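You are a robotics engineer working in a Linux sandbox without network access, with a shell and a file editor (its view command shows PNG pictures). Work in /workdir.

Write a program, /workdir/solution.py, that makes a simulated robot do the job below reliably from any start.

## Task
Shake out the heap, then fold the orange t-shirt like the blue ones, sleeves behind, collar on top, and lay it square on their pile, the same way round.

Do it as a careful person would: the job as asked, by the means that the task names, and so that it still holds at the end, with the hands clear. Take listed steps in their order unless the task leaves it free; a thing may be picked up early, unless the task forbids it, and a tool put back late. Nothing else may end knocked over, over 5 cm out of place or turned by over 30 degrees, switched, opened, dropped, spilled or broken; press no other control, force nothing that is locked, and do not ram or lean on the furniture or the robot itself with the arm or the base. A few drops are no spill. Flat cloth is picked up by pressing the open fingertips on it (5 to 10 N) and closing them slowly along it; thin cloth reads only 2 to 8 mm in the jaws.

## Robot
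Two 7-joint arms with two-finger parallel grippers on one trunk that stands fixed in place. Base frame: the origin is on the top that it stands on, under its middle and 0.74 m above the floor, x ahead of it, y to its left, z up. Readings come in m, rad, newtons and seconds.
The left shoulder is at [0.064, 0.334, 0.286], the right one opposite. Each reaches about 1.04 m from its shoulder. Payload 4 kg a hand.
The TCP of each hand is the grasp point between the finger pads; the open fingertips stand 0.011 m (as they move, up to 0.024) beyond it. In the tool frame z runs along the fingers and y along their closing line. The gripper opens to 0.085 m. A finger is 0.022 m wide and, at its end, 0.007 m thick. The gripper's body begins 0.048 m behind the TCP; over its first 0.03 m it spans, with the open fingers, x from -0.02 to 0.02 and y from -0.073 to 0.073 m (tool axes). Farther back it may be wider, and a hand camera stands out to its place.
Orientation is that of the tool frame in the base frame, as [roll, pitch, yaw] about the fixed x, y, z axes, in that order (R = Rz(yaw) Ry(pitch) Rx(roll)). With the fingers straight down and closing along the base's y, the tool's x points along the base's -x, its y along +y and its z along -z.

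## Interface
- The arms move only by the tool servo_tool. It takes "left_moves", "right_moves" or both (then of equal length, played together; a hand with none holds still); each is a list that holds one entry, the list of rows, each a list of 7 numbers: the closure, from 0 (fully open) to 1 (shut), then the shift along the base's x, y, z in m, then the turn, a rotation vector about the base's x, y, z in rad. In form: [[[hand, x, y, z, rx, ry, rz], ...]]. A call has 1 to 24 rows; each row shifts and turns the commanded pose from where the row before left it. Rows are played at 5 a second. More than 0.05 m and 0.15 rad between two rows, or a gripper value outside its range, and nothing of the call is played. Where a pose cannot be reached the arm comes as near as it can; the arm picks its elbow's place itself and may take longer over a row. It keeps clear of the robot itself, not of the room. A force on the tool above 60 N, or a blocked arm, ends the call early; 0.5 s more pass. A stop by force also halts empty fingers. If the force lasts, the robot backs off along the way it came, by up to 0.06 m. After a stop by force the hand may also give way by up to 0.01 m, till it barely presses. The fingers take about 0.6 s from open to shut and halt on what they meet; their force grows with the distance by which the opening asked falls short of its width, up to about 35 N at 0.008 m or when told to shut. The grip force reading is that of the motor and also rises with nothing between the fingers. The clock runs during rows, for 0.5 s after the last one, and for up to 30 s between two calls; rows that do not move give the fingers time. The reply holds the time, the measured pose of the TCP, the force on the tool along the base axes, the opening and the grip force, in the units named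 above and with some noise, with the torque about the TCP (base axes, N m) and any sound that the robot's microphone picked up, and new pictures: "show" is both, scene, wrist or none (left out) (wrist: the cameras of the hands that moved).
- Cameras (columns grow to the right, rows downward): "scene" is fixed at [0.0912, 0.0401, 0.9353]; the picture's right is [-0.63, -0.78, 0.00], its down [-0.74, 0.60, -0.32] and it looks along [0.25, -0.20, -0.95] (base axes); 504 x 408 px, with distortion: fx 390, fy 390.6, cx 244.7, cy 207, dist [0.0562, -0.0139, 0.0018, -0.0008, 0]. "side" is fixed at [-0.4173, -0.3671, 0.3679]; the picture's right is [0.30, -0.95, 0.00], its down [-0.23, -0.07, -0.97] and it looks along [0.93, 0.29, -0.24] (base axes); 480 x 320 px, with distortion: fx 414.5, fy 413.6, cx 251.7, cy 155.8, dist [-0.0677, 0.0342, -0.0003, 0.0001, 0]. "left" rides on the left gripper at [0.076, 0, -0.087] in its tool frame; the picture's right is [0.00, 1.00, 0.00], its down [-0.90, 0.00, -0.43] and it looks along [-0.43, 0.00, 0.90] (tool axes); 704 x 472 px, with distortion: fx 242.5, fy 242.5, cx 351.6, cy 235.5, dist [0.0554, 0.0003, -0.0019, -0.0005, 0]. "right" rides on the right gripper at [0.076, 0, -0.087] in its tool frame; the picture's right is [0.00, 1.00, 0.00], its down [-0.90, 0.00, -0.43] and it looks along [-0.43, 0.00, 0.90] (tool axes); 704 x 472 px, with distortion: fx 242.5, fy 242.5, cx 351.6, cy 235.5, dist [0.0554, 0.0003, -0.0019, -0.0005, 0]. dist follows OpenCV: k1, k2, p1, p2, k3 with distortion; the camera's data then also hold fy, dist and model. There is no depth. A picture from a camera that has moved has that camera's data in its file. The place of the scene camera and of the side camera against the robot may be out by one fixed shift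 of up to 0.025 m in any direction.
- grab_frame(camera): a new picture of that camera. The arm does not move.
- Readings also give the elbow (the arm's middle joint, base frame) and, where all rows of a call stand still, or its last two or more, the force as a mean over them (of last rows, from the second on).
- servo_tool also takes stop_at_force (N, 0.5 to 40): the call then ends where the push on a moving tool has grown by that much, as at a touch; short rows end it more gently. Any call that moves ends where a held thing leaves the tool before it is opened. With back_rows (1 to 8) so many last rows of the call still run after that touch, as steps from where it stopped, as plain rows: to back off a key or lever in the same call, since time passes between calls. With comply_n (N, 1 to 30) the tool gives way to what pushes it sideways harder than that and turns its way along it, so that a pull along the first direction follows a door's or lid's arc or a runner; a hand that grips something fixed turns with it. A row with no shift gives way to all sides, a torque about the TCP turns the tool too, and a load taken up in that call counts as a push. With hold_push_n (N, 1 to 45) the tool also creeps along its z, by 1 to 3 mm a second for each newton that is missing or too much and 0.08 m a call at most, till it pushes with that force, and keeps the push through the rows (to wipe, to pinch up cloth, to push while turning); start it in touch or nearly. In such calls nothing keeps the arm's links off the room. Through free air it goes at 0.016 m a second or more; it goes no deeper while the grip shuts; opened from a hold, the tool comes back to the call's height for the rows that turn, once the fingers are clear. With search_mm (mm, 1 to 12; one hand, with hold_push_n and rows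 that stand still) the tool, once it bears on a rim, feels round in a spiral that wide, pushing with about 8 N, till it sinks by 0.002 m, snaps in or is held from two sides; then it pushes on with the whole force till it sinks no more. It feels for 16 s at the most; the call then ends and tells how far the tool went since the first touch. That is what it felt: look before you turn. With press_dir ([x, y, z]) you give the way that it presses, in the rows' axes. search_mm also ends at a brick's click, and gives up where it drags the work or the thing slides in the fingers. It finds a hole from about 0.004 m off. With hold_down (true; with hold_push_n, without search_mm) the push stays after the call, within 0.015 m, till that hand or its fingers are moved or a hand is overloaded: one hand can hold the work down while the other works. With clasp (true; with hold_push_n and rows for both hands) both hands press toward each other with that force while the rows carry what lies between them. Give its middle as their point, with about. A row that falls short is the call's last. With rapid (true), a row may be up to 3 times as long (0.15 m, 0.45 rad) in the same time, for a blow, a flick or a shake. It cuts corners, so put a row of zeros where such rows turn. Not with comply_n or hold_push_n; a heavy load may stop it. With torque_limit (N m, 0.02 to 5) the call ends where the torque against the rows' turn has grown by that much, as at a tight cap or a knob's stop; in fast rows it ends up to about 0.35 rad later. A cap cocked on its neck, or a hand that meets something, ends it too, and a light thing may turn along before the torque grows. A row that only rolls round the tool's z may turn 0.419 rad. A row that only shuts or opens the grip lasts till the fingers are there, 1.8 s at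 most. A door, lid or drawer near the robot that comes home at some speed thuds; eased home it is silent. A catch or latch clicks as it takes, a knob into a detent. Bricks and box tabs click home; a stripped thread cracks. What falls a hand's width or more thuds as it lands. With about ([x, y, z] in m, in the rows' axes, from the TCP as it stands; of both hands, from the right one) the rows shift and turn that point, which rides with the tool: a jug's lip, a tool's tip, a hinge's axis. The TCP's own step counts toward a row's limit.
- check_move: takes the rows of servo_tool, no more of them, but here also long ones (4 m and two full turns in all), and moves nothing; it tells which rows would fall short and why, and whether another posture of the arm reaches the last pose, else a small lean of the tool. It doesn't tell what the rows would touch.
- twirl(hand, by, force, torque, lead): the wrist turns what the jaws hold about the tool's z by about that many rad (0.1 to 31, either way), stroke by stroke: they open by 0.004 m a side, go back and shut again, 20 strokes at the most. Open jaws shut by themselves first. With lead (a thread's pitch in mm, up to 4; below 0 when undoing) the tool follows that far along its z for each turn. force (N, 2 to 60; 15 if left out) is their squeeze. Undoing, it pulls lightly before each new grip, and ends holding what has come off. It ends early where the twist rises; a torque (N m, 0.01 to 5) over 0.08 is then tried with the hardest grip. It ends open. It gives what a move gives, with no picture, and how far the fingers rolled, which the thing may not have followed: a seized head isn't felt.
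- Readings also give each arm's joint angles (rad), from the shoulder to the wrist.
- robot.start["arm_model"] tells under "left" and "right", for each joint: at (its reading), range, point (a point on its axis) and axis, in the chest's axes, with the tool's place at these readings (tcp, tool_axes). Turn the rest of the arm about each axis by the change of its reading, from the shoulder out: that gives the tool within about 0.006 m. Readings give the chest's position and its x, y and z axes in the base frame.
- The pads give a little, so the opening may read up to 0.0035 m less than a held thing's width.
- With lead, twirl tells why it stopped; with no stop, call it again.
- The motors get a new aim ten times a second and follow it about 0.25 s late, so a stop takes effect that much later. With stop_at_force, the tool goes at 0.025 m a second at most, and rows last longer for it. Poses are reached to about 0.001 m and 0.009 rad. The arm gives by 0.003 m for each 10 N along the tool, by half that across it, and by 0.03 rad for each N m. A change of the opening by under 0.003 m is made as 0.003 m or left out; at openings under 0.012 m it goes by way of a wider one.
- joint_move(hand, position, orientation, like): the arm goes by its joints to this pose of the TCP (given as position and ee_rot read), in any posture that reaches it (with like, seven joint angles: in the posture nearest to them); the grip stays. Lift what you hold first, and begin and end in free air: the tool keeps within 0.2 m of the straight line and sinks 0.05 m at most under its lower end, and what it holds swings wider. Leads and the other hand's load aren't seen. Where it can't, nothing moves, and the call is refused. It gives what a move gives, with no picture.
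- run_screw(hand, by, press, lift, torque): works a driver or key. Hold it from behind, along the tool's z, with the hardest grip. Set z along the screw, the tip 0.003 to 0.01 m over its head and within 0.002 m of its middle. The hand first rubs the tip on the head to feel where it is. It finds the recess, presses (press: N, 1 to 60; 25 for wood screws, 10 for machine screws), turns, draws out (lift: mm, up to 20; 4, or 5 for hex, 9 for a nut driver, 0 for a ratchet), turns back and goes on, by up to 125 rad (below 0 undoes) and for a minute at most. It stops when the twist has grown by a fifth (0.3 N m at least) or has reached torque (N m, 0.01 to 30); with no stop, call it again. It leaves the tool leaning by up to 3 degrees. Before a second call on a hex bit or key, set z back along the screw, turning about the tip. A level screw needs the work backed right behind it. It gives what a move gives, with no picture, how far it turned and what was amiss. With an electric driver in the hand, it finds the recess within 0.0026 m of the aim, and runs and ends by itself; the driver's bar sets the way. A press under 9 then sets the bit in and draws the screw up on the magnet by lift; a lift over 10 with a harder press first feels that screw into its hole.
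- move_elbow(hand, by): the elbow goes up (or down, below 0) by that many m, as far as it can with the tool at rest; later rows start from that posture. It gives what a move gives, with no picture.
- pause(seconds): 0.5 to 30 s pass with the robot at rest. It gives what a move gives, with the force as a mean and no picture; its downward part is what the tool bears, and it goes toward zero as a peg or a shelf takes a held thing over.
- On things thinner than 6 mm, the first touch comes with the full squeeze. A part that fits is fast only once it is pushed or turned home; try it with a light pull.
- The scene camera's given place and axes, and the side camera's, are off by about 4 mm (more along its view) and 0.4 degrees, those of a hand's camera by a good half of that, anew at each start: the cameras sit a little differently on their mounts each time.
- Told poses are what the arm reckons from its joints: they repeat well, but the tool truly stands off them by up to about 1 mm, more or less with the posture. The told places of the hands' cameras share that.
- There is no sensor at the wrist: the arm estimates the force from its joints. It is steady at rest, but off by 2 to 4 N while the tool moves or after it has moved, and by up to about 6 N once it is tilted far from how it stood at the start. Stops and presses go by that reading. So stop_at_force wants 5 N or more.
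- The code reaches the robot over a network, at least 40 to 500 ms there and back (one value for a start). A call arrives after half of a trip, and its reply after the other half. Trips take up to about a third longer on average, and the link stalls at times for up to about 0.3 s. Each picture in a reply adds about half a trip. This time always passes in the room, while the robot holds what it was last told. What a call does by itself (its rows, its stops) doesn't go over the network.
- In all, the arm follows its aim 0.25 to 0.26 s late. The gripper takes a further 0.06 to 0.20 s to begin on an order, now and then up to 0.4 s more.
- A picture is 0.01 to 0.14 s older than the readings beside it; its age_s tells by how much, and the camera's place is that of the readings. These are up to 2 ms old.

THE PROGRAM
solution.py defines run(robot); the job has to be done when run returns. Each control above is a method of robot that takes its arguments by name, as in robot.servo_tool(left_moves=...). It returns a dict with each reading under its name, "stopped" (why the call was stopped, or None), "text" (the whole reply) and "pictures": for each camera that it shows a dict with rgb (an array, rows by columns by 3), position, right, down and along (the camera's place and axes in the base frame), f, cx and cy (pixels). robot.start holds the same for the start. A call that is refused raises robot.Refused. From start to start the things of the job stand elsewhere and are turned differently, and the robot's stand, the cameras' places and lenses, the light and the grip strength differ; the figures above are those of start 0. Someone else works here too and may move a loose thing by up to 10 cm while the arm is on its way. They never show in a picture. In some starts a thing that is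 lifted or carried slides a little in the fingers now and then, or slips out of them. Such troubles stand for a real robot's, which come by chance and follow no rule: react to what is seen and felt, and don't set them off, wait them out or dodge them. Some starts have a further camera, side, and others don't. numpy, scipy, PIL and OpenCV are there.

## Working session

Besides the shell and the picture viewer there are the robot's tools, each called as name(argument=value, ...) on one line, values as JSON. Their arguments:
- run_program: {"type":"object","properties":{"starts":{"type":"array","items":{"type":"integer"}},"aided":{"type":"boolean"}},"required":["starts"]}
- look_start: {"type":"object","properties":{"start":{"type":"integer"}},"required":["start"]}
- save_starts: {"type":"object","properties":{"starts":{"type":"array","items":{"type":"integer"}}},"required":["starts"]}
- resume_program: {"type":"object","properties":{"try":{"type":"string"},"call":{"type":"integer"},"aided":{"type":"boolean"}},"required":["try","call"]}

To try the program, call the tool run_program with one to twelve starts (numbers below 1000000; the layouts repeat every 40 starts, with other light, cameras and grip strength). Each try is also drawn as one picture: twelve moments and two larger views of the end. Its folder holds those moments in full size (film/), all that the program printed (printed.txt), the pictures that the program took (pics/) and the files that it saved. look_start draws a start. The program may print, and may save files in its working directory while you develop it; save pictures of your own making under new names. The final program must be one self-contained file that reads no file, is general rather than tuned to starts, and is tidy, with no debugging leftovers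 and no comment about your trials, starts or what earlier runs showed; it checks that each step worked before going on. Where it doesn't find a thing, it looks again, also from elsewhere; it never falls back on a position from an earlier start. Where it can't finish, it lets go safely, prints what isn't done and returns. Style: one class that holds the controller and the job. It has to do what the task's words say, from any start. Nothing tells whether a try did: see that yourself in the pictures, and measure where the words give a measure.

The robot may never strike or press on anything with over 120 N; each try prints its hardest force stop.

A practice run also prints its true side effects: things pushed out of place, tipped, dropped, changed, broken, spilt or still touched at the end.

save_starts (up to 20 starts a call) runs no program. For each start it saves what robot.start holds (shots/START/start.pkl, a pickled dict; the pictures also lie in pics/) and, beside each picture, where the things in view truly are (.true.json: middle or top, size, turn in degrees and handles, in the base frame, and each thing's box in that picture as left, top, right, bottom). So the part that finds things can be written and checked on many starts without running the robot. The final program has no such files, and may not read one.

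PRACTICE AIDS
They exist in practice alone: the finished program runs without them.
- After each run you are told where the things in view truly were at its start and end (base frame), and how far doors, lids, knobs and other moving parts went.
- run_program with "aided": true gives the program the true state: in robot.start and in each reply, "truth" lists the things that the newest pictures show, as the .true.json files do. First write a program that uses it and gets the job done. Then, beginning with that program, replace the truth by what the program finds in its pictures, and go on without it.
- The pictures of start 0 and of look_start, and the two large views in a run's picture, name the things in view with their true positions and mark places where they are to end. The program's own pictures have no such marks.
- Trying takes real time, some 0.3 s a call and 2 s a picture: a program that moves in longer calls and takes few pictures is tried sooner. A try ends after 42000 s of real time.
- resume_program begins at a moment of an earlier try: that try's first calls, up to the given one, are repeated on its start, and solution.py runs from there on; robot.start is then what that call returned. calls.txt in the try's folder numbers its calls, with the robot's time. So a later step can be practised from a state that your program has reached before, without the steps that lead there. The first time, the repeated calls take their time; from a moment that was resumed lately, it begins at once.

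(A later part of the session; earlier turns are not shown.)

```bash
cd /workdir; cat dev/p/3_*.py dev/p/4_*.py
```

```text
    # Seeing

    def view(self, camera, height=None):
        """Take a picture, redraw it from above and sort its colours."""
        picture = self.robot.grab_frame(camera=camera)["pictures"][camera]
        eye = np.array(picture["position"], float)
        level = self.ground(GRID) + 0.005 if height is None else np.full(GRID.shape[:2], height)
        rays = np.dstack([GRID, level]) - eye
        x, y, depth = (rays @ np.array(picture[axis]) for axis in ("right", "down", "along"))
        x, y = x / np.maximum(depth, 0.01), y / np.maximum(depth, 0.01)
        k1, k2, p1, p2, k3 = picture.get("dist", np.zeros(5))
        r2 = np.minimum(x * x + y * y, 4)
        scale = 1 + r2 * (k1 + r2 * (k2 + r2 * k3))
        column = (x * scale + 2 * p1 * x * y + p2 * (r2 + 2 * x * x)) * picture["f"] + picture["cx"]
        row = ((y * scale + 2 * p2 * x * y + p1 * (r2 + 2 * y * y))
               * picture.get("fy", picture["f"]) + picture["cy"])
        rows, columns = picture["rgb"].shape[:2]
        seen = (r2 < 4) & (column > 2) & (column < columns - 3) & (row > 2) & (row < rows - 3)
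        seen &= ~self.hidden(camera, eye, rays[::4, ::4])
        if height is None:
            for z in (PILE_HEIGHT / 2, PILE_HEIGHT):
                passes = eye[XY] + rays[..., XY] * (z - eye[Z]) / rays[..., 2:]
                seen &= (level > z) | (self.pile_distance(passes) > -0.003)
        rgb = cv2.remap(picture["rgb"], column.astype(np.float32), row.astype(np.float32),
                        cv2.INTER_LINEAR)

        shade = np.log(cv2.GaussianBlur(rgb, (3, 3), 0) + 8.0)
        colour = np.dstack([shade[..., 0] - shade[..., 1], shade[..., 2] - shade[..., 1],
                            shade[..., 1]])
        green = seen & (colour[..., 0] < -0.06) & (colour[..., 1] < 0.02) & (shade[..., 1] > 4)
        if green.sum() < 500:
            green = np.ones_like(seen)
        tint = self.tint.setdefault(camera, np.median(colour[green][:, :2], 0))
        red, blue, light = np.moveaxis(colour - [*tint, np.median(colour[green][:, 2])], -1, 0)
        warmth = red - blue
        seen &= ~grown(despeckled((light < -0.6) & (abs(warmth) < 0.3), 0.004), 0.004)
        return View(rgb, warmth, seen, table=seen & (abs(red) < 0.11) & (abs(blue) < 0.11),
                    orange=seen & (warmth > 0.42), blue=seen & (warmth < -0.2),
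                    white=seen & (abs(warmth) <= 0.42) & (red > 0.08) & (light > 0.2))

    def hidden(self, camera, eye, rays):
        """The cells that the robot hides from a camera."""
        balls = [STAND]
        for hand in HANDS:
            arm = np.c_[self.limbs(hand, self.at[hand]), ARM_RADII]
            balls.append(arm[len(HAND_BALLS):] if hand == camera else arm)
        balls = np.concatenate(balls)
        offsets = balls[:, :3] - eye
        along = unit(rays) @ offsets.T
        blocked = (along > 0) & ((offsets ** 2).sum(1) - along ** 2 < balls[:, 3] ** 2)
        return np.kron(blocked.any(-1), np.ones((4, 4), bool))

    def hold_camera_over(self, centre, points=None, height=0.55):
        """Bring a hand's camera over a place and park the other hand. Returns the hand."""
        choices = []
        for hand, turn, tilt, drop in itertools.product(
                HANDS, np.arange(-1.5, 1.6, 0.5), (0, 0.2), (0, 0.05, 0.1, 0.15)):
            yaw = heading(centre - SHOULDER[hand][XY]) + turn
            ahead = towards(yaw)
            goal = pose(centre + ahead * ((height - drop) * np.tan(0.13 - tilt) - 0.076 + 0.087 * tilt),
                        height - drop - 0.087 - 0.076 * tilt, yaw, -ahead * tilt)
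            depth = 0 if points is None else np.ptp(points @ ahead)
            cost = (self.strain(hand, goal[None])[0] + 12 * drop + 3 * tilt + 8 * depth
                    + 0.3 * abs(turn) + self.tangle_with_parked(hand, goal))
            choices.append((cost, hand, goal))
        _, hand, goal = min(choices, key=lambda choice: choice[0])
        self.travel({hand: goal, OTHER[hand]: self.parked(OTHER[hand])})
        for each in HANDS:
            self.square_arm(each)
        self.play({hand: [self.at[hand]]})
        return hand

    def tangle_with_parked(self, hand, goal):
        poses = {hand: goal, OTHER[hand]: self.parked(OTHER[hand])}
        return self.crowding(poses["left"][None], poses["right"][None])[0, 0]

    def survey(self):
        """Find the table top, the heap and the pile."""
        for hand in HANDS:
            self.square_arm(hand)
        for reach, spread in ((0.38, 0.28), (0.3, 0.2), (0.42, 0.4)):
            self.travel({hand: pose((reach, spread * SIDE[hand]), 0.44) for hand in HANDS})
            self.play({"left": [self.at["left"]]})
            views = [self.view(hand, 0.0) for hand in HANDS]
            self.travel({hand: self.parked(hand) for hand in HANDS})
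            views.append(self.view("scene", 0.0))
            parts = [largest(despeckled(view.table, 0.012)) for view in views]
            top = hull(np.any(parts, 0) | (norm(GRID, axis=-1) < 0.06))
            heap, pile = (max((largest(despeckled(getattr(view, colour) & top, 0.006))
                               for view in views), key=area) for colour in ("orange", "blue"))
            if area(heap) > 0.003 and area(pile) > 0.003:
                self.edge_distance = CELL * (ndimage.distance_transform_edt(top)
                                             - ndimage.distance_transform_edt(~top))
                self.ease = {hand: self.ease_map(hand) for hand in HANDS}
                self.centre = GRID[heap].mean(0)
                if self.find_pile(GRID[pile].mean(0)):
                    return
        raise Setback("the heap or the pile is not to be seen")

    def find_pile(self, near):
        """Measure the pile from straight above, unless a part of it is covered.

        Its print lies at the end of the fold, opposite the collar.
        """
        for _ in range(3):
            view = self.view(self.hold_camera_over(near, height=0.48), PILE_HEIGHT - 0.006)
            blue = self.blue_mask(view)
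            if area(blue) < 0.003:
                continue
            centre, sides, angle = cv2.minAreaRect(GRID[blue].astype(np.float32))
            centre, offset = np.array(centre), norm(centre - near)
            near = centre
            star = largest(despeckled(view.white & hull(blue), 0.004))
            if offset < 0.04:
                if not (star.any() and 0.175 < min(sides) < 0.21 < max(sides) < 0.26):
                    return False
                collar = towards(np.radians(angle + 90 * (sides[1] > sides[0])))
                collar *= np.sign(collar @ (centre - GRID[star].mean(0)))
                self.pile = Pile(centre, collar, np.sort(sides))
                self.places.clear()
                return True
        return False

    def pile_distance(self, points):
        """How far points lie outside the pile; negative on it."""
        if self.pile is None:
            return np.ones(points.shape[:-1])
        beyond = abs(local(self.pile.centre, self.pile.collar, points)) - self.pile.size / 2
        return norm(np.maximum(beyond, 0), axis=-1) + np.minimum(beyond.max(-1), 0)

    def ground(self, points):
        return PILE_HEIGHT * (self.pile_distance(points) < 0)

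    def shirt_mask(self, view):
        """The shirt, and its print if that shows."""
        orange = despeckled(view.orange & (self.edge_distance > -0.004), 0.002)
        labels, count = ndimage.label(despeckled(view.white & hull(largest(orange)), 0.002))
        star = np.zeros_like(orange)
        for label in range(1, count + 1):
            patch = labels == label
            rim = grown(patch, 0.008) & ~grown(patch, 0.002)
            if rim.any() and orange[rim].mean() > 0.4 and view.blue[rim].mean() < 0.08:
                star |= patch
        mask = largest(orange | (grown(star, 0.004) & hull(largest(orange))))
        return ndimage.binary_fill_holes(mask), star

    def look(self, expected=None, height=None):
        """Find the shirt, from more than one place if a part of it is out of sight."""
        centre = self.centre if expected is None else expected.mean(0)
        merged = None
        for attempt in range(5):
            view = self.view(self.hold_camera_over(centre, expected), height)
            if not attempt and self.pile_has_moved(view):
                self.find_pile(GRID[self.blue_mask(view)].mean(0))
                view = self.view(self.hold_camera_over(centre, expected), height)
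            if merged is not None:
                fill = view.seen & ~merged.seen
                view = View(np.where(fill[..., None], view.rgb, merged.rgb),
                            *(np.where(fill, new, old) for new, old in zip(view[1:], merged[1:])))
            mask, star = self.shirt_mask(view)
            if area(mask) < 0.004:
                merged, expected = None, None
                centre = np.array([0.28, 0.2 * (attempt % 3 - 1)])
                continue
            unseen = grown(mask, 0.006) & ~view.seen & (UPRIGHT_DISTANCE > 0.09)
            self.centre = GRID[mask].mean(0)
            if merged is not None or (area(unseen) < 2e-4 and norm(self.centre - centre) < 0.1):
                outline = GRID[mask & ~ndimage.binary_erosion(mask)]
                return Cloth(mask, GRID[mask], outline, star, view)
            if norm(self.centre - centre) < 0.1:
                merged, centre = view, (GRID[unseen].mean(0) + self.centre) / 2
            else:
                centre = self.centre
        raise Setback("the shirt is not to be seen")

    def blue_mask(self, view):
        return largest(despeckled(view.blue & (self.edge_distance > 0), 0.004))

    def pile_has_moved(self, view):
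        distance = self.pile_distance(GRID)
        return area(self.blue_mask(view)) > 0.003 and (
            area(self.blue_mask(view) & (distance > 0.045)) > 0.001
            or area(despeckled(view.table & (distance < -0.025), 0.004)) > 0.001)

    def still_there(self, cloth, hand, point):
        """Whether a hovering hand sees the shirt where it lay before."""
        view = self.view(hand)
        inside = ~grown(~cloth.mask, 0.02) & (norm(GRID - point, axis=-1) < 0.2)
        return area(despeckled(inside & (view.table | view.blue), 0.004)) < 0.0005

    # Recognising how the shirt lies

    @staticmethod
    def thumbnail(mask, spot, ahead):
        """A coarse picture of a mask around a cell, with a direction upward."""
        axes = 4 * np.array([-left_of(ahead), ahead])[:, ::-1].T
        warp = np.c_[axes, np.array(spot)[::-1] - axes @ [39.5, 39.5]]
        flags = cv2.INTER_LINEAR | cv2.WARP_INVERSE_MAP
        soft = cv2.blur(mask.astype(np.float32), (5, 5))
        return cv2.warpAffine(soft, warp, (80, 80), flags=flags).ravel()

    def folded_shapes(self):
        """The outlines of the shirt folded once, along any line, and where that line is."""
        pictures, layouts = [], []
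        for normal in towards(np.radians(np.arange(0, 360, 5))):
            extent = (OUTLINE @ normal).max()
            for flap in np.arange(0, extent - normal @ (0, LENGTH / 2), 0.015):
                origin = normal * (extent - flap)
                outline = local(origin, normal, OUTLINE) / CELL
                picture = np.zeros((280, 480), np.uint8)
                for mirror in (1, -1):
                    cells = outline * (-1, mirror) + (240, 280)
                    cv2.fillPoly(picture, [np.int32(cells * 16)], 1, shift=4)
                moments = cv2.moments(picture)
                row, column = np.array([moments["m01"], moments["m10"]]) / moments["m00"]
                pictures.append(self.thumbnail(picture, (row, column), np.array([1.0, 0.0])))
                layouts.append((origin, normal, np.array([240 - column, row - 280]) * CELL))
        return np.array(pictures), layouts

    def recognise(self, cloth, drag):
        """Match the shirt, just laid down along a direction, to one folded once.

        Its corners and its cuffs, left before right as seen from above, are None where one
        is covered, and so is the face that is up where the flap may cover the print.
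        """
        pictures, layouts = self.shapes
        centre = cloth.points.mean(0)
        aheads = towards(heading(drag) + np.radians(np.arange(-20, 21, 2.5)))
        seen = np.array([self.thumbnail(cloth.mask, (centre - GRID[0, 0]) / CELL, ahead)
                         for ahead in aheads])
        common = pictures @ seen.T
        match = common / ((pictures ** 2).sum(1)[:, None] + (seen ** 2).sum(1) - common)
        starred = area(cloth.star) > 0.0003
        if starred:
            stars = np.array([self.folded(layout, STAR) for layout in layouts])
            found = local(centre, aheads, GRID[cloth.star].mean(0))
            match -= np.maximum(cdist(stars, found) - 0.045, 0)
        index, turn = np.unravel_index(match.argmax(), match.shape)
        origin, normal, _ = layout = layouts[index]

        def at(point):
            return place(centre, aheads[turn], self.folded(layout, point))

        def covered(point):
            twin = point - 2 * ((point - origin) @ normal) * normal
            return cv2.pointPolygonTest(OUTLINE.astype(np.float32), tuple(twin), True)

        def landmarks(points, least, most):
            found = []
            for point in points:
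                inside = point + 0.06 * unit(np.array([0, 0.23]) - point)
                tip = self.tip_near(cloth, at(point), unit(at(point) - at(inside)),
                                    np.interp(match.max(), (0.9, 0.96), (0.38, 0.47)))
                if tip is None or covered(point) > 0.028:
                    return None
                found.append(tip)
            return found if least < norm(found[0] - found[1]) < most else None

        face_up = None if covered(STAR) > 0 else False
        if starred or self.print_peeps_out(cloth):
            face_up = bool((STAR - origin) @ normal < 0.02)
        return Shape(match[index, turn], face_up,
                     landmarks(CORNERS, 0.27, 0.345), landmarks(CUFFS, 0.15, 0.5))

    def print_peeps_out(self, cloth):
        inside = ~grown(~cloth.mask, 0.008) & (self.edge_distance > 0.02) & ~cloth.view.table
        warmth = cloth.view.warmth[inside & cloth.view.seen]
        return np.sum(warmth < 0.55 * np.median(warmth)) >= 6

    @staticmethod
    def folded(layout, points):
        """Where points of the flat shirt come to lie, from the middle of the folded one."""
        origin, normal, middle = layout
        points = local(origin, normal, points)
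        points[..., 1] = -abs(points[..., 1])
        return points - middle

    @staticmethod
    def tip_near(cloth, point, outward, bluntness):
        """The point of the outline that sticks out farthest near a place, if it is a tip."""
        near = cloth.outline[norm(cloth.outline - point, axis=1) < 0.055]
        if not len(near):
            return None
        tip = near[np.argmax(near @ outward)]
        sharp = area(norm(cloth.points - tip, axis=1) < 0.03) < bluntness * np.pi * 0.03 ** 2
        return tip if sharp else None

    def fit_flat(self, cloth, collar):
        """Bend the outline of the flat shirt onto the one seen.

        Returns the middle of the hem, the direction to the collar and the share of
        the outline, sleeves aside, that is where it should be.
        """
        samples = np.concatenate([
            np.linspace(a, b, int(norm(b - a) / 0.006), endpoint=False)
            for a, b in zip(OUTLINE, np.roll(OUTLINE, -1, 0))])
        x, y = abs(samples[:, 0]), samples[:, 1]
        samples = samples[(y < 0.22) | (x < 0.115)]

        def basis(points):
            x, y = points[:, 0], points[:, 1] - LENGTH / 2
            return np.c_[np.ones_like(x), x, y, 5 * x * y, 5 * y * y]

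        start = place(cloth.points.mean(0), collar, samples - (0, 0.21))
        rigid = np.linalg.lstsq(basis(samples), start, rcond=None)[0]
        terms, stiffness = rigid, np.diag([0, 0.02, 0.02, 0.05, 0.05])
        for reach in np.geomspace(0.04, 0.008, 40):
            guess = basis(samples) @ terms
            distances = cdist(guess, cloth.outline)
            nearest, miss = cloth.outline[distances.argmin(1)], distances.min(1)
            visible = (lookup(self.edge_distance, guess) > 0.004) & lookup(cloth.view.seen, guess)
            weighted = basis(samples).T * visible / (1 + (miss / reach) ** 4)
            prior = terms * [[1], [1], [1], [0], [0]]
            terms = np.linalg.solve(weighted @ basis(samples) + stiffness,
                                    weighted @ nearest + stiffness @ prior)
        hem, waist, neck = basis(np.array([(0, 0), (0, 0.13), (0, LENGTH)])) @ terms
        ahead = unit(neck - waist)
        sizes = norm(terms[1:3], axis=1)
        share = np.mean(miss[visible] < 0.012) * (0.9 < sizes.min() and sizes.max() < 1.1)
        return Flat(neck + ahead * ((hem - neck) @ ahead), ahead, share)

    @staticmethod
    def fit_strip(cloth, flat):
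        """The axes of the shirt with its sides folded in, and the share of it that is even."""
        x, y = local(flat.hem, flat.ahead, cloth.points).T
        rows = np.linspace(y.min() + 0.04, y.max() - 0.07, 14)
        edges = np.array([np.percentile(x[abs(y - row) < 0.004], (0, 100)) for row in rows])
        slope, offset = np.polyfit(rows, edges.mean(1), 1)
        hem = np.percentile(y, 2) - 0.004
        even = abs(np.ptp(edges, axis=1) - 2 * FOLD_LINE - 0.006) < 0.028
        return Flat(place(flat.hem, flat.ahead, (offset + slope * hem, hem)),
                    unit(place(0, flat.ahead, (slope, 1))),
                    even.mean() * (abs(y.max() - hem - LENGTH) < 0.04))

    # Planning

    def footing(self, points):
        """A penalty for fingertips at the table's edge, at the pile's edge or by the stand."""
        from_pile = self.pile_distance(points)
        return (excess(0.008 - lookup(self.edge_distance, points), 0.005)
                + excess(np.minimum(0.02 - from_pile, from_pile + 0.018), 0.002)
                + excess(0.07 - lookup(UPRIGHT_DISTANCE, points), 0.005))

    def clutter(self, points):
        """A penalty for cloth that would not lie on free table, a slight one if only just."""
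        gaps = np.array([lookup(self.edge_distance, points), points[..., 0] + 0.04,
                         np.maximum(self.pile_distance(points), -0.05),
                         1.5 * (lookup(UPRIGHT_DISTANCE, points) - 0.058)])
        return (excess(0.018 - gaps, 0.012) + excess(0.11 - gaps, 0.09)).sum(0)

    @staticmethod
    def sweep(spot, grasps):
        """From the point of a pinch to the middle of the open jaws."""
        across = left_of(towards(grasps[..., YAW]))
        outward = np.sign(across @ towards(spot.out))[..., None] * across
        return outward * spot.at_edge * spot.gap / 2

    def grasps(self, hand, spot):
        """Poses in which a hand can end a pinch, the best few either way round, and costs."""
        turn, tilt, shift, flip = np.array(list(itertools.product(
            np.linspace(-1, 1, 7) * (0.3 if spot.at_edge else 0.9), np.linspace(-0.48, 0.48, 9),
            (0, 0.012, 0.026), (0, np.pi)))).T
        arm = heading(spot.point - SHOULDER[hand][XY])
        yaw = arm + wrap(spot.out + spot.at_edge * np.pi / 2 + turn + flip - arm)
        points = spot.point - shift[:, None] * towards(spot.out)
        lean = towards(yaw) * tilt[:, None]
        z = self.ground(points) + 0.0255 * np.cos(tilt) + 0.008 * abs(tilt)
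        poses = moved(np.zeros((len(yaw), 7)), points + 0.022 * lean, z, yaw, lean)
        middle, jaw = points + self.sweep(spot, poses), left_of(towards(yaw)) * spot.gap / 2
        costs = (self.strain(hand, poses) + 12 * tilt ** 2 + (shift / 0.012) ** 2
                 + (15 if spot.at_edge else 3) * turn ** 2
                 + self.footing(middle + jaw) + self.footing(middle - jaw)
                 + 200 * (self.ground(middle + jaw) != self.ground(middle - jaw)))
        best = [np.argsort(np.where(flip == way, costs, np.inf))[:16] for way in (0, np.pi)]
        return [(poses[chosen], costs[chosen]) for chosen in best]

    def grasp_choices(self, spots):
        """The best grasps of the hands on their spots, for each way round of the hands."""
        options = [self.grasps(hand, spots[hand]) if hand in spots
                   else [(self.parked(hand)[None], np.zeros(1))] for hand in HANDS]
        for (left, left_costs), (right, right_costs) in itertools.product(*options):
            costs = left_costs[:, None] + right_costs + self.crowding(left, right)
            first, second = np.unravel_index(costs.argmin(), costs.shape)
            yield costs.min(), {"left": left[first], "right": right[second]}

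    def plan(self, spots, choices, ways):
        """Choose hands and grasps for spots, and the best of some choices of what follows.

        `choices(hands)` lists costs and choices; `ways(spots, grasps, choice)` gives the
        hands' ways for one of them.
        """
        options = []
        for hands in itertools.permutations(HANDS, len(spots)):
            taken = dict(zip(hands, spots))
            options += [(cost + extra, taken, grasps, choice)
                        for cost, grasps in self.grasp_choices(taken)
                        for extra, choice in choices(hands)]
        best = Plan(IMPOSSIBLE, None, None, None)
        for cost, taken, grasps, choice in sorted(options, key=lambda option: option[0])[:40]:
            if cost < best.cost - 0.5:
                cost += self.route(ways(taken, grasps, choice), grasps)[0]
                if cost < best.cost:
                    best = Plan(cost, taken, grasps, choice)
        return best

    def rate_lays(self, hold, hands):
        """Lays all over the table with rough costs: of the room, of later pinches, of the lay."""
        ends = GRID[::8, ::8][(self.edge_distance[::8, ::8] > 0.02) & (GRID[::8, ::8, 0] > 0.04)]
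        index, angle, sides = (part.ravel() for part in np.meshgrid(
            np.arange(len(ends)), np.radians(np.arange(0, 360, 7.5)), np.arange(len(hold.sides))))
        side, room = np.array(hold.sides, float)[sides].T
        end, drag = ends[index], towards(angle)

        def at(x, y):
            return place(end, drag, np.c_[x * side, np.full(len(side), y)])

        def reach(level, places):
            cost = sum(lookup(self.ease[hand][level], places[hand]) for hand in places)
            if level == 0:
                cost += sum(np.minimum(self.footing(point), 30) for point in places.values())
            return cost + (tangle(places["left"], places["right"]) if len(places) == 2 else 0)

        clutter = self.clutter(GRID)
        for half, front, rear, weight in hold.boxes:
            for x, y in itertools.product(np.linspace(-half, half, int(half / 0.025) + 2),
                                          np.linspace(front, rear, int((front - rear) / 0.05) + 2)):
                room += weight * lookup(clutter, at(x, y))
            keep = room < room.min() + 60
            end, drag, side, room = end[keep], drag[keep], side[keep], room[keep]
        later = sum(np.min([reach(0, dict(zip(order, (at(*pair.first), at(*pair.second)))))
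                            for order in ORDERS[:2 - pair.handed]], 0) for pair in hold.pairs)
        effort = sum(reach(level, {hand: at(x * hold.span, -back)
                                   for hand, x in zip(hands, (-0.5, 0.5))}) / 2
                     for level, back in ((2, hold.drop + 0.02), (1, hold.drop / 2), (0, 0)))
        return Lay(end, drag, side), room, later, effort

    def later_cost(self, hold, lay):
        """The cost of the pinches that follow a lay, if the shirt lands a little askew."""
        total = 0
        for pair, skew in itertools.product(hold.pairs, (-0.06, 0.06)):
            points = np.array(pair[:2])
            outs = [pair.out] * 2 if pair.out else points - points.mean(0)
            points, outs = (place(0, towards(heading(lay.drag) + skew), np.multiply(part, (lay.side, 1)))
                            for part in (points, outs))
            spots = [Spot(lay.end + point, heading(out), bool(pair.out), 0.045)
                     for point, out in zip(points, outs)]
            total += min(50, *(cost for order in ORDERS[:2 - pair.handed]
                               for cost, _ in self.grasp_choices(dict(zip(order, spots))))) / 2
        return total

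    def lay_places(self, hold, hands):
        """The best few lays with their costs, the first hand holding the first point."""
        if (hold, hands) not in self.places:
            lays, room, later, effort = self.rate_lays(hold, hands)

            def unlike(index):
                return (norm(lays.end - lays.end[index], axis=1) + abs(lays.side - lays.side[index])
                        + 0.2 * norm(lays.drag - lays.drag[index], axis=1))

            rough, exact = room + later + effort, np.full(len(room), np.inf)
            for count in range(30):
                best = rough.argmin()
                if rough[best] > exact.min() + 12 - count:
                    break
                exact[best] = room[best] + effort[best] + self.later_cost(
                    hold, Lay(*(part[best] for part in lays)))
                rough[unlike(best) < 0.025 + 0.03 * (exact[best] < rough[best] + 6)] = np.inf
            self.places[hold, hands] = [
                (exact[index] - effort[index], Lay(*(part[index] for part in lays)))
                for index in np.argsort(exact)[:7] if np.isfinite(exact[index])]
        return self.places[hold, hands]

    @staticmethod
    def hang_poses(spots, grasps, lay, span, splay, path):
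        """Poses along a lay, whose path lists the distance back, the height and the pitch.

        The hands turn so that what they hold points outward, and ahead by `splay`; without
        it they turn with the line between them.
        """
        back, z, pitch = np.array(path).T
        ways = {}
        for hand, x in zip(spots, (-lay.side, lay.side)):
            grasp = grasps[hand]
            points = place(lay.end, lay.drag, np.c_[np.full(len(back), x * span / 2), -back])
            if len(spots) == 2:
                line = SIDE[hand] * (grasp[XY] - grasps[OTHER[hand]][XY])
                turn = bearing(-x * SIDE[hand] * left_of(lay.drag)) - bearing(line)
            else:
                turn = np.diff(heading(np.array([grasp[XY], lay.end]) - SHOULDER[hand][XY]))[0]
            if splay is not None:
                out = heading(lay.drag) - x * (np.pi / 2 - splay)
                turn += np.clip(wrap(out - spots[hand].out - turn), -1.2, 1.2)
            arm = heading(points - SHOULDER[hand][XY])
            yaw = np.clip(grasp[YAW] + turn, arm - YAW_RANGE + 0.3, arm + YAW_RANGE - 0.3)
            ways[hand] = moved(np.zeros((len(back), 7)), points, z, yaw, pitch[:, None] * lay.drag)
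        return ways

    @staticmethod
    def carry(starts, goals):
        """Ways that lift what the hands hold and turn it about its middle to new poses."""
        shares, rises = np.array([(0, 0.12), (0.1, 0.5), (0.3, 0.85), (0.55, 1), (0.8, 1), (1, 1)]).T
        middles = np.array([np.mean([poses[hand][XY] for hand in goals], 0)
                            for poses in (starts, goals)])
        ways = {}
        for hand, goal in goals.items():
            start = starts[hand]
            arms = SIDE[hand] * (np.array([start[XY], goal[XY]]) - middles)
            arms = (np.interp(shares, (0, 1), norm(arms, axis=1))[:, None]
                    * towards(np.interp(shares, (0, 1), bearing(arms))))
            ways[hand] = moved(start + shares[:, None] * (goal - start),
                               middles[0] + shares[:, None] * (middles[1] - middles[0])
                               + SIDE[hand] * arms, start[Z] + rises * (goal[Z] - start[Z]))
        return ways
```

```bash
cd /workdir; cat dev/p/5_*.py dev/p/6_*.py
```

```text
    # Handling the cloth

    def approach(self, goals):
        """Bring hands over their goals, squaring the arms while the hands are still apart."""
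        poses = {hand: self.parked(hand) for hand in HANDS}
        for hand, goal in goals.items():
            aside = (0, 0.05 * SIDE[hand] * (len(goals) - 1))
            poses[hand] = moved(goal, goal[XY] + aside, 0.19)
        self.travel(poses, fixed_end=False)
        for hand in goals:
            self.square_arm(hand)
        self.move({hand: [moved(goal, z=goal[Z] + 0.1)] for hand, goal in goals.items()})

    def touch_down(self, goals):
        """Lower open hands to their goals, or till they bear on something."""
        goals = dict(goals)
        while goals and self.play({hand: [goal] for hand, goal in goals.items()},
                                  step=0.02, stop_at_force=12):
            del goals[max(goals, key=lambda hand: self.reading[hand + "_force"][2])]

    def pinch(self, cloth, plan):
        """Press the open fingertips on the cloth and close them along it."""
        if plan.spots is None:
            raise Setback("the shirt lies out of reach")
        spots, grasps = dict(plan.spots), dict(plan.grasps)
        for attempt in range(3):
            starts = {}
            for hand, spot in spots.items():
                grasp = grasps[hand]
                rise = (fingertip(spot.gap) + 0.002 - 0.0255) * np.cos(norm(grasp[LEAN]))
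                starts[hand] = moved(grasp, grasp[XY] + self.sweep(spot, grasp), grasp[Z] + rise,
                                     gap=spot.gap)
            if attempt == 0:
                self.approach(starts)
                if not all(self.still_there(cloth, hand, spots[hand].point) for hand in spots):
                    if area(self.look(cloth.outline).mask ^ cloth.mask) > 0.25 * area(cloth.mask):
                        raise Setback("the shirt has been moved")
                    self.approach(starts)
                self.last = None
            self.move({hand: [moved(start, z=start[Z] + 0.045)] for hand, start in starts.items()})
            self.touch_down(starts)
            self.move({hand: self.closing(starts[hand], grasps[hand], self.at[hand][Z])
                       for hand in spots})
            spots = {hand: spot._replace(gap=spot.gap + 0.012)
                     for hand, spot in spots.items() if not self.holds(hand)}
            if not spots:
                return
            self.move({hand: [moved(self.at[hand], z=self.at[hand][Z] + rise, gap=spot.gap)
                              for rise in (0.01, 0.02, 0.045)] for hand, spot in spots.items()})
            for hand, spot in spots.items():
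                grasps[hand] = moved(grasps[hand], grasps[hand][XY] - 0.01 * towards(spot.out))
        raise Setback("the fingers found no cloth")

    @staticmethod
    def closing(start, grasp, z):
        """The way of a pinch. The hand rises as the closing fingers grow longer.

        It sways a little, because rows that only work the grip last much longer.
        """
        shares = np.array([0.2, 0.4, 0.6, 0.8, 1, 1, 1])
        way = start + shares[:, None] * (grasp - start)
        way[:5, XY] += 0.0008 * np.outer((-1, 1, -1, 1, -1), towards(grasp[YAW]))
        return moved(way, z=z + np.sqrt(shares) * (grasp[Z] - start[Z]))

    def release(self, aways, gap=0.036):
        """Open hands a little and draw them off the cloth, each by its own way."""
        steps = ((0, 0.0015, 1 / 3), (0, 0.003, 2 / 3), (0, 0.0045, 1), (0.3, 0.01, 1),
                 (0.6, 0.017, 1), (1, 0.06, 1), (1, 0.1, 1))
        self.play({hand: [moved(self.at[hand], self.at[hand][XY] + share * away,
                                self.at[hand][Z] + rise, gap=opening * gap)
                          for share, rise, opening in steps] for hand, away in aways.items()})

    def follow(self, ways, step=0.047):
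        """Take what the hands hold along their ways, and over the pile where they cross it."""
        ways = subdivided(self.at, self.route(ways)[1], step, 0.14)
        for way in ways.values():
            floor = np.interp(self.pile_distance(way[:, XY]), (0.03, 0.065), (PILE_HEIGHT + 0.032, 0))
            way[:, Z] = np.maximum(way[:, Z], floor)
        self.move(ways)

    def stretch(self, limit):
        """Part the hands till the cloth between them is just taut. Returns their distance."""
        while True:
            line = self.at["left"][XY] - self.at["right"][XY]
            forces = np.subtract(self.reading["right_force"], self.reading["left_force"])
            slack = 3.5 - forces[XY] @ unit(line) / 2
            widen = min(0.012 if slack > 0 else slack / 600, limit - norm(line))
            if abs(widen) > 0.003:
                self.move({hand: [moved(here, here[XY] + SIDE[hand] * unit(line) * widen / 2)]
                           for hand, here in self.at.items()})
            if widen < 0.012:
                return norm(self.at["left"][XY] - self.at["right"][XY])

    def shake(self, hands):
        z = self.at[hands[0]][Z]
        top = np.clip(0.5, z, z + 0.05)
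        self.move({hand: [moved(self.at[hand], z=height)
                          for height in (top, top - 0.11, top, top - 0.11, z)] for hand in hands},
                  step=0.13)

    @staticmethod
    def drag_path(drop):
        return [(drop + 0.02, drop + 0.08, 0), (drop - 0.08, drop - 0.03, 0),
                (drop / 2 - 0.02, drop / 2 + 0.015, 0.1), (0.04, 0.06, 0.3), (0, 0.032, 0.3)]

    def plan_lay(self, hold, spots):
        def ways(spots, grasps, lay):
            down = self.hang_poses(spots, grasps, lay, hold.span, hold.splay,
                                   self.drag_path(hold.drop))
            up = self.carry(grasps, {hand: way[0] for hand, way in down.items()})
            return {hand: np.vstack([up[hand][1::2], down[hand][1:]]) for hand in spots}

        def choices(hands):
            return [(cost + 6 * sum(laid.lay is lay for laid in self.lays), lay)
                    for cost, lay in self.lay_places(hold, hands)]

        return self.plan(spots, choices, ways)

    def lay(self, cloth, hold, plan):
        """Pick the shirt up, shake it out and drag it down. Returns it as it then lies."""
        self.lays.append(Laid(hold, plan.choice))
        self.pinch(cloth, plan)
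        hands, lay, path = list(plan.spots), plan.choice, self.drag_path(hold.drop)
        span = min(norm(self.at[hands[0]][XY] - self.at[hands[-1]][XY]), hold.span)
        hung = self.hang_poses(plan.spots, plan.grasps, lay, span, hold.splay, path)
        self.follow(self.carry(self.at, {hand: way[0] for hand, way in hung.items()}))
        self.raise_elbows()
        if hold != BY_THE_SHOULDERS:
            if len(hands) == 2:
                span = self.stretch(hold.span)
            self.shake(hands)
        down = self.hang_poses(plan.spots, plan.grasps, lay, span, hold.splay, path[1:])
        inward = {hand: 0.005 * unit(lay.end - way[-1, XY]) for hand, way in down.items()}
        for hand in hands:
            down[hand][-1, XY] += inward[hand]
        self.follow(down)
        self.release({hand: 0.012 * lay.drag + inward[hand] for hand in hands})
        self.last = self.lays[-1]
        return self.look(place(lay.end, lay.drag, [
            (x, y) for x in (-hold.span / 2, hold.span / 2) for y in (0.02, -hold.drop)]))

    def let_go(self, lay_out=True):
        """Bring down whatever the hands still hold, and open them."""
        hands = [hand for hand in HANDS if self.holds(hand)]
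        empty = [hand for hand in HANDS if hand not in hands]
        if empty:
            self.play({hand: [moved(self.at[hand], z=self.at[hand][Z] + rise, gap=0.05)
                              for rise in (0.01, 0.02, 0.05)] for hand in empty})
        if hands:
            if lay_out and len(hands) == 1 and self.at[hands[0]][Z] > 0.09:
                self.drag_down(hands[0])
            places = np.array([self.at[hand][XY] for hand in hands])
            z = 0.04 + PILE_HEIGHT * (self.pile_distance(places).min() < 0.04)
            self.play(self.route({hand: [moved(self.at[hand], z=z, lean=(0, 0))]
                                  for hand in hands})[1])
            self.release(dict.fromkeys(hands, np.zeros(2)), gap=0.06)

    def drag_down(self, hand):
        """Lay the shirt that hangs from one hand out on free table."""
        try:
            self.travel({OTHER[hand]: self.parked(OTHER[hand])})
            lay = self.lay_places(BY_ONE_TIP, (hand,))[0][1]
            way = self.hang_poses({hand: None}, self.at, lay, 0, None,
                                  self.drag_path(BY_ONE_TIP.drop))[hand]
            self.follow({hand: np.vstack([self.carry(self.at, {hand: way[0]})[hand], way[1:]])})
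            self.centre = lay.end - 0.2 * lay.drag
        except Setback:
            pass

    # Spreading the shirt

    @staticmethod
    def tip(cloth, point, inset=0.018, gap=0.05):
        near = cloth.points[norm(cloth.points - point, axis=1) < 0.06]
        out = unit(point - near.mean(0))
        return Spot(point - inset * out, heading(out), False, gap)

    def tips(self, cloth, origin):
        """The points of the shirt that stick out, those farthest from an origin first."""
        points = cloth.outline[cv2.convexHull(cloth.outline.astype(np.float32),
                                              returnPoints=False)[:, 0]]
        found = []
        for point in points[np.argsort(-norm(points - origin, axis=1))]:
            if all(norm(point - other) > 0.05 for other in found):
                found.append(point)
        return found

    def hem_spots(self, cloth, corners):
        along = unit(corners[1] - corners[0])
        out = left_of(along) * np.sign(left_of(along) @ (corners[0] - cloth.points.mean(0)))
        spots = []
        for corner, inward in zip(corners, (along, -along)):
            points = local(corner + 0.024 * inward, out, cloth.points)
            edge = points[(abs(points[:, 0]) < 0.008) & (abs(points[:, 1]) < 0.06), 1]
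            depth = 0.026 - (edge.max() if len(edge) else 0)
            spots.append(Spot(corner + 0.024 * inward - depth * out, heading(out), True, 0.036))
        return spots

    def lays_since(self, holds):
        """The holds used since the last of some kinds."""
        return list(itertools.takewhile(lambda hold: hold not in holds,
                                        (laid.hold for laid in reversed(self.lays))))

    def offers(self, cloth):
        """The ways to take the shirt next, each with a cost for the work that then remains.

        What hangs lowest from any point is a corner or a cuff, and what hangs lowest from
        that lies diagonally opposite. Held by these ends, the shirt opens but for one fold.
        """
        hold, lay = self.last or (None, None)
        held = cloth.points.mean(0) if lay is None else lay.end + 0.3 * bool(hold.span) * lay.drag
        tips = self.tips(cloth, held)[:5]
        for tip in tips:
            shorter = norm(tips[0] - held) - norm(tip - held)
            yield 200 + 300 * shorter, BY_ONE_TIP, [self.tip(cloth, tip, 0.016)]
        if lay is None:
            return

        first = self.tips(cloth, tips[0])[0]
        ends = first, self.tips(cloth, first)[0]
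        used = self.lays_since([BY_ONE_TIP])
        shape = self.recognise(cloth, lay.drag) if hold.span else None
        if shape is None or shape.match > 0.87:
            tries = len(self.lays_since([BY_THE_ENDS]))
            if norm(ends[0] - ends[1]) > 0.475 - 0.008 * max(tries - 3, 0) * (shape is None):
                yield (100 + 40 * used.count(BY_THE_ENDS), BY_THE_ENDS,
                       [self.tip(cloth, end) for end in ends])
        if shape is None:
            return

        face_up = shape.face_up
        if face_up is None:
            face_up = hold == BY_THE_SLEEVES and lay.side < 0
        order = slice(None, None, -1 if face_up else 1)
        if shape.cuffs and shape.match > 0.87:
            yield (45 + 40 * used.count(BY_THE_SLEEVES), BY_THE_SLEEVES,
                   [self.tip(cloth, cuff, 0.022, 0.06) for cuff in shape.cuffs[order]])
        if shape.corners:
            just_held = (hold in (BY_THE_HEM, TO_CHANGE_HANDS)
                         and norm(np.mean(shape.corners, 0) - lay.end) < 0.05)
            if shape.match > (0.84 if just_held else 0.87):
                clean = hold != BY_THE_ENDS or (shape.match > 0.93 and area(cloth.mask) > 0.098)
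                cost = 22 * used.count(BY_THE_HEM) + 70 * (not clean)
                spots = self.hem_spots(cloth, shape.corners[order])
                yield cost, BY_THE_HEM, spots
                yield cost + 30 + 30 * used.count(TO_CHANGE_HANDS), TO_CHANGE_HANDS, spots

    def choose_lay(self, cloth):
        """The cheapest offer and its plan. Setbacks blur the costs, so as not to recur."""
        offers = [(cost + self.random.uniform(0, 10 * self.setbacks), hold, spots)
                  for cost, hold, spots in self.offers(cloth)]
        least, best = np.inf, None
        for cost, hold, spots in sorted(offers, key=lambda offer: offer[0]):
            if cost + 5 < least:
                plan = self.plan_lay(hold, spots)
                if plan.spots and cost + plan.cost < least:
                    least, best = cost + plan.cost, (hold, plan)
        if best is None:
            raise Setback("the shirt lies out of reach")
        return best

    def spread(self):
        """Shake the shirt out and lay it down till it is flat and face down, with room to fold."""
        cloth = self.look()
        while self.reading["t"] < TIME_LIMIT:
            hold, plan = self.choose_lay(cloth)
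            cloth = self.lay(cloth, hold, plan)
            if hold == BY_THE_HEM:
                flat = self.fit_flat(cloth, -plan.choice.drag)
                if self.is_flat(cloth, flat) and self.can_fold(cloth, flat):
                    return cloth, flat
        raise Setback("the shirt does not lie flat")

    def is_flat(self, cloth, flat):
        """Whether the shirt lies face down with both sleeves out, judged less strictly in time."""
        leniency = min(self.lays_since([BY_ONE_TIP]).count(BY_THE_HEM) - 1, 3)
        x = local(flat.hem, flat.ahead, cloth.points)[:, 0]
        return (area(cloth.star) < 0.0003 and flat.share > 0.92 - 0.03 * leniency
                and min(x.max(), -x.min()) > 0.175 - 0.005 * leniency)

    def can_fold(self, cloth, flat):
        plans = [self.plan_side(cloth, flat, side) for side in (1, -1)]
        plans.append(self.plan_stack(flat, 0.072, LENGTH - 0.048, LENGTH))
        return all(plan and plan.spots for plan in plans)

    # Folding

    @staticmethod
    def edge_spot(origin, ahead, point, out, gap=0.036):
        """A spot at an edge, given in axes of its own."""
        return Spot(place(origin, ahead, point), heading(place(0, ahead, out)), True, gap)

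    @staticmethod
    def swing(spots, grasps, targets):
        """Ways that take pinched spots through upright arcs to their targets."""
        shares = np.linspace(0, 1, 9)[1:]
        ways = {}
        for (hand, spot), target in zip(spots.items(), targets):
            grasp, line = grasps[hand], target - spot.point
            ways[hand] = moved(
                np.tile(grasp, (8, 1)),
                grasp[XY] + np.outer(1 - np.cos(np.pi * shares), target - grasp[XY]) / 2,
                grasp[Z] + (0.04 - grasp[Z]) * shares + 0.35 * norm(line) * np.sin(np.pi * shares),
                lean=np.outer(1 - shares, grasp[LEAN]) + 0.3 * np.outer(shares, unit(line)))
        return ways

    def plan_side(self, cloth, flat, side):
        """How to fold in what lies beyond the fold line on one side; None if nothing does."""
        x, y = (local(flat.hem, flat.ahead, cloth.points) * (side, 1)).T
        beyond = x > FOLD_LINE + 0.022
        rows = []
        if np.sum(beyond & (y < 0.2)) > 10:
            rows.append(max(y[beyond].min(), -0.005) + 0.022)
        if np.sum(beyond & (y >= 0.2)) > 10:
            rows.append(y[np.argmax((x + 0.4 * y) * beyond * (y >= 0.2))] - 0.024)
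        if not rows:
            return None
        points = np.array([(x[abs(y - row) < 0.008].max() - 0.026, row) for row in rows])
        points[:, 0] = np.maximum(points[:, 0], FOLD_LINE + 0.005)
        if len(rows) == 2 and rows[1] - rows[0] < 0.13:
            points = points[1:]
        spots = [self.edge_spot(flat.hem, flat.ahead, point * (side, 1), (side, 0))
                 for point in points]
        targets = place(flat.hem, flat.ahead,
                        np.c_[2 * FOLD_LINE - points[:, 0], points[:, 1]] * (side, 1))
        return self.plan(spots, lambda hands: [(0, targets)], self.swing)

    def fold_sides(self, cloth, flat):
        """Fold both sides in, with their sleeves. Returns the strip that is left, and its axes."""
        for side in (1, -1) * 3:
            plan = self.plan_side(cloth, flat, side)
            if plan is None:
                continue
            self.pinch(cloth, plan)
            try:
                self.follow(self.swing(plan.spots, self.at, plan.choice))
                self.release(dict.fromkeys(plan.spots, 0.012 * side * left_of(flat.ahead)), 0.03)
            except Setback:
                self.let_go(lay_out=False)
            cloth = self.look(place(flat.hem, flat.ahead, [(0, 0), (0, LENGTH)]))
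        strip = self.fit_strip(cloth, flat)
        if strip.share < 0.9 or area(cloth.star) > 0.001:
            raise Setback("the sides are not folded in evenly")
        return cloth, strip

    # Stacking

    def stack_path(self, row, neck):
        """The path of the shoulders, pinched at a row of the strip, as it is laid on the pile.

        The hem lands where it leaves just enough cloth to reach the far edge and, from
        there, the near one.
        """
        edge = self.pile.size[1] / 2
        landing, end = neck - 3 * edge - 0.02, edge - (neck - row) + 0.012
        path = [(landing, row + 0.075, 0), (landing, row + 0.045, 0), (-edge - 0.022, row - 0.135, 0),
                (-edge + 0.045, row - 0.17, 0), (end - 0.075, 0.143, -0.1), (end - 0.03, 0.083, -0.2),
                (end, 0.04, -0.3)]
        return np.array(path) + (0, PILE_HEIGHT, 0)

    def stack_ways(self, spots, grasps, choice):
        """Ways that peel the strip off the table, carry it to the pile and lay it down."""
        path, peel = choice
        span = norm(grasps["left"][XY] - grasps["right"][XY]) + 0.004
        down = self.hang_poses(spots, grasps, Lay(self.pile.centre, -self.pile.collar, 1),
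                               span, None, path)
        shares, rises = np.array([(0, 0.06), (0.6, 0.55), (1, 1)]).T
        up = {hand: moved(np.tile(grasp, (3, 1)), grasp[XY] + np.outer(shares, peel),
                          grasp[Z] + rises * (path[0, 1] - grasp[Z]))
              for hand, grasp in grasps.items()}
        over = self.carry({hand: up[hand][-1] for hand in HANDS},
                          {hand: down[hand][0] for hand in HANDS})
        return {hand: np.vstack([up[hand], over[hand][2:-1], down[hand]]) for hand in HANDS}

    def plan_stack(self, strip, column, row, neck):
        spots = [self.edge_spot(strip.hem, strip.ahead, (x, row), (0, 1), 0.054)
                 for x in (-column, column)]
        path = self.stack_path(row, neck)
        choices = [(cost, (path, -peel * strip.ahead)) for cost, peel in ((0, 0.26), (3, 0.18), (7, 0.1))]
        return self.plan(spots, lambda hands: choices, self.stack_ways)

    def stack(self, cloth, strip):
        """Hang the strip from its shoulders and fold it in half as it is laid on the pile."""
        x, y = local(strip.hem, strip.ahead, cloth.points).T
        column = np.clip(abs(np.percentile(x[y > y.max() - 0.09], (1, 99))).mean() - 0.022,
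                         0.066, 0.078)
        row = np.mean([y[abs(x - at) < 0.008].max() for at in (-column, column)]) - 0.038
        self.find_pile(self.pile.centre)
        plan = self.plan_stack(strip, column, row, y.max())
        self.pinch(cloth, plan)
        ways, count = self.stack_ways(plan.spots, self.at, plan.choice), len(plan.choice[0]) - 1
        self.follow({hand: way[:-count] for hand, way in ways.items()}, step=0.04)
        self.raise_elbows()
        self.reading = self.robot.pause(seconds=1.0)
        self.follow({hand: way[-count:] for hand, way in ways.items()}, step=0.033)
        self.leave_stack()

    def leave_stack(self):
        self.release(dict.fromkeys(HANDS, 0.015 * self.pile.collar), gap=0.04)

    def look_at_pile(self):
        corners = np.array([(-0.5, -0.5), (0.5, 0.5)]) * self.pile.size
        return self.look(place(self.pile.centre, self.pile.collar, corners), PILE_HEIGHT + 0.012)

    def is_neat(self, cloth):
        """Whether the shirt covers the pile, print up, with nothing sticking out."""
        points = local(self.pile.centre, self.pile.collar, cloth.points)
        low, high = np.percentile(points, (1, 99), axis=0)
        misses = np.r_[low + self.pile.size / 2, high - self.pile.size / 2]
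        beside = self.blue_mask(cloth.view) & ~grown(cloth.mask, 0.03)
        return (abs(misses).max() < 0.02 and abs(high - low - self.pile.size).max() < 0.022
                and (np.maximum(low - points, points - high) < 0.013).all()
                and area(cloth.star) > 0.001 and area(beside) < 0.0005)

    def take_back(self, cloth):
        """Lay the shirt from the pile back on the table by its shoulders."""
        pile = self.pile
        x, y = local(pile.centre, pile.collar, cloth.points).T
        row = min(y[abs(abs(x) - 0.068) < 0.008].max() - 0.055, 0.052)
        plan = self.plan_lay(BY_THE_SHOULDERS, [
            self.edge_spot(pile.centre, pile.collar, (column, row), (0, 1), 0.042)
            for column in (0.068, -0.068)])
        cloth = self.lay(cloth, BY_THE_SHOULDERS, plan)
        lay, self.last = plan.choice, None
        hem = local(lay.end, lay.drag, cloth.points)[:, 1].min()
        return cloth, Flat(lay.end + hem * lay.drag, lay.drag, 1)

    def do_job(self):
        if self.pile is None:
            self.survey()
        cloth, flat = self.spread()
        for tries_left in (2, 1, 0):
            self.stack(*self.fold_sides(cloth, flat))
            cloth = self.look_at_pile()
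            if self.is_neat(cloth):
                return
            if not tries_left or self.reading["t"] > TIME_LIMIT:
                raise Setback("the shirt does not lie square on the pile")
            cloth, flat = self.take_back(cloth)

    def work(self):
        """Do the job, starting over after a setback for as long as there is time."""
        while True:
            try:
                self.do_job()
                break
            except (Setback, self.robot.Refused, ValueError) as setback:
                self.let_go()
                self.setbacks += 1
                if self.reading["t"] > TIME_LIMIT or self.setbacks > 20:
                    print(f"The shirt is not neatly folded on the pile: {setback}.")
                    break
        self.play({hand: [moved(here, z=max(here[Z], 0.25))] for hand, here in self.at.items()})


def run(robot):
    ShirtFolder(robot).work()
```

```bash
cd /workdir; cat dev/r4.py; cat dev/ed.py; cat dev/build.py; ls runs
```

```text
from ds import *
T=[]; R=float(sys.argv[1])
for e in pickle.load(open('ropes.pkl','rb')):
    mask=e['mask']; P=GRID[mask]; out=GRID[mask&~ndimage.binary_erosion(mask)]; L=cdist(out,out).max()
    if L>.447 or (e['tag']=='heap' and e['s'][-2:] not in(' 1',' 2','32','19','12')): continue
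    body=despeckled(mask,R); stick=ndimage.distance_transform_edt(~body)*CELL*mask
    if e['tag']=='rope':
        far=norm(GRID-e['end'],axis=-1); stick=stick*(far>.13)*(far<far[mask].max()-.07)
    p=GRID.reshape(-1,2)[stick.argmax()]
    o=e['rgb'][::-1,::-1,::-1].copy(); t=e['truth']; m=np.array(px(P.mean(0))); N=120
    for q in GRID[body&~ndimage.binary_erosion(body)]: o[px(q)[::-1]]=(255,255,255)
    cv2.circle(o,px(p),7,(0,0,255),1)
    for q,nm in zip(t['own_corners']+[t['neck']],'ABCDn'):
        cv2.circle(o,px(q[:2]),1,(0,0,0),-1); cv2.putText(o,nm,np.add(px(q[:2]),(3,-3)).tolist(),0,.4,(0,0,0),1)
    o=cv2.copyMakeBorder(o,N,N,N,N,0)[m[1]:m[1]+2*N,m[0]:m[0]+2*N].copy()
    cv2.putText(o,f"{e['s']} {L:.2f} {stick.max():.3f}",(3,16),0,.5,(0,255,255),2); T.append(o)
cv2.imwrite('/workdir/v/a.png',mont(T,8,1)); print(len(T))
def sub(f,a,b,cnt=1):
    s=open(f).read(); assert s.count(a)>=1,(f,a); open(f,'w').write(s.replace(a,b,cnt))
def between(f,a,b,new):
    s=open(f).read(); i=s.index(a); j=s.index(b,i) if b else len(s); open(f,'w').write(s[:i]+new+s[j:])
H,M,V,P,D,J=('/workdir/dev/p/'+n+'.py' for n in ('1_head','2_motion','3_vision','4_plan','5_hand','6_job'))
import glob,sys
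src=''.join(open(f).read() for f in sorted(glob.glob('/workdir/dev/p/[0-9]_*.py')))
open('/workdir/dev/core.py','w').write(src)
if len(sys.argv)>1:
    open('/workdir/solution.py','w').write(src+(open('/workdir/dev/'+sys.argv[1]+'.py').read() if sys.argv[1]!='final' else ''))
003_start10
004_start0
004_start1
004_start13
004_start17
004_start2
004_start24
004_start3
004_start31
004_start39
004_start5
004_start7
004_start9
005_start10
005_start13
005_start17
005_start2
005_start24
005_start25
005_start30
005_start32
005_start33
005_start34
005_start5
005_start64
007_start112
007_start152
007_start192
007_start232
007_start272
007_start312
007_start352
007_start392
007_start432
007_start472
007_start512
007_start72
008_start112
008_start152
008_start192
008_start232
008_start272
008_start312
008_start352
008_start392
008_start432
008_start472
008_start512
008_start72
009_start0
009_start1
009_start12
009_start13
009_start2
009_start20
009_start29
009_start3
009_start32
009_start34
009_start39
009_start6
010_start1
010_start10
010_start14
010_start15
010_start17
010_start19
010_start25
010_start32
010_start34
010_start36
010_start4
010_start9
mock_start0
mock_start12
mock_start20
mock_start29
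mock_start32
```

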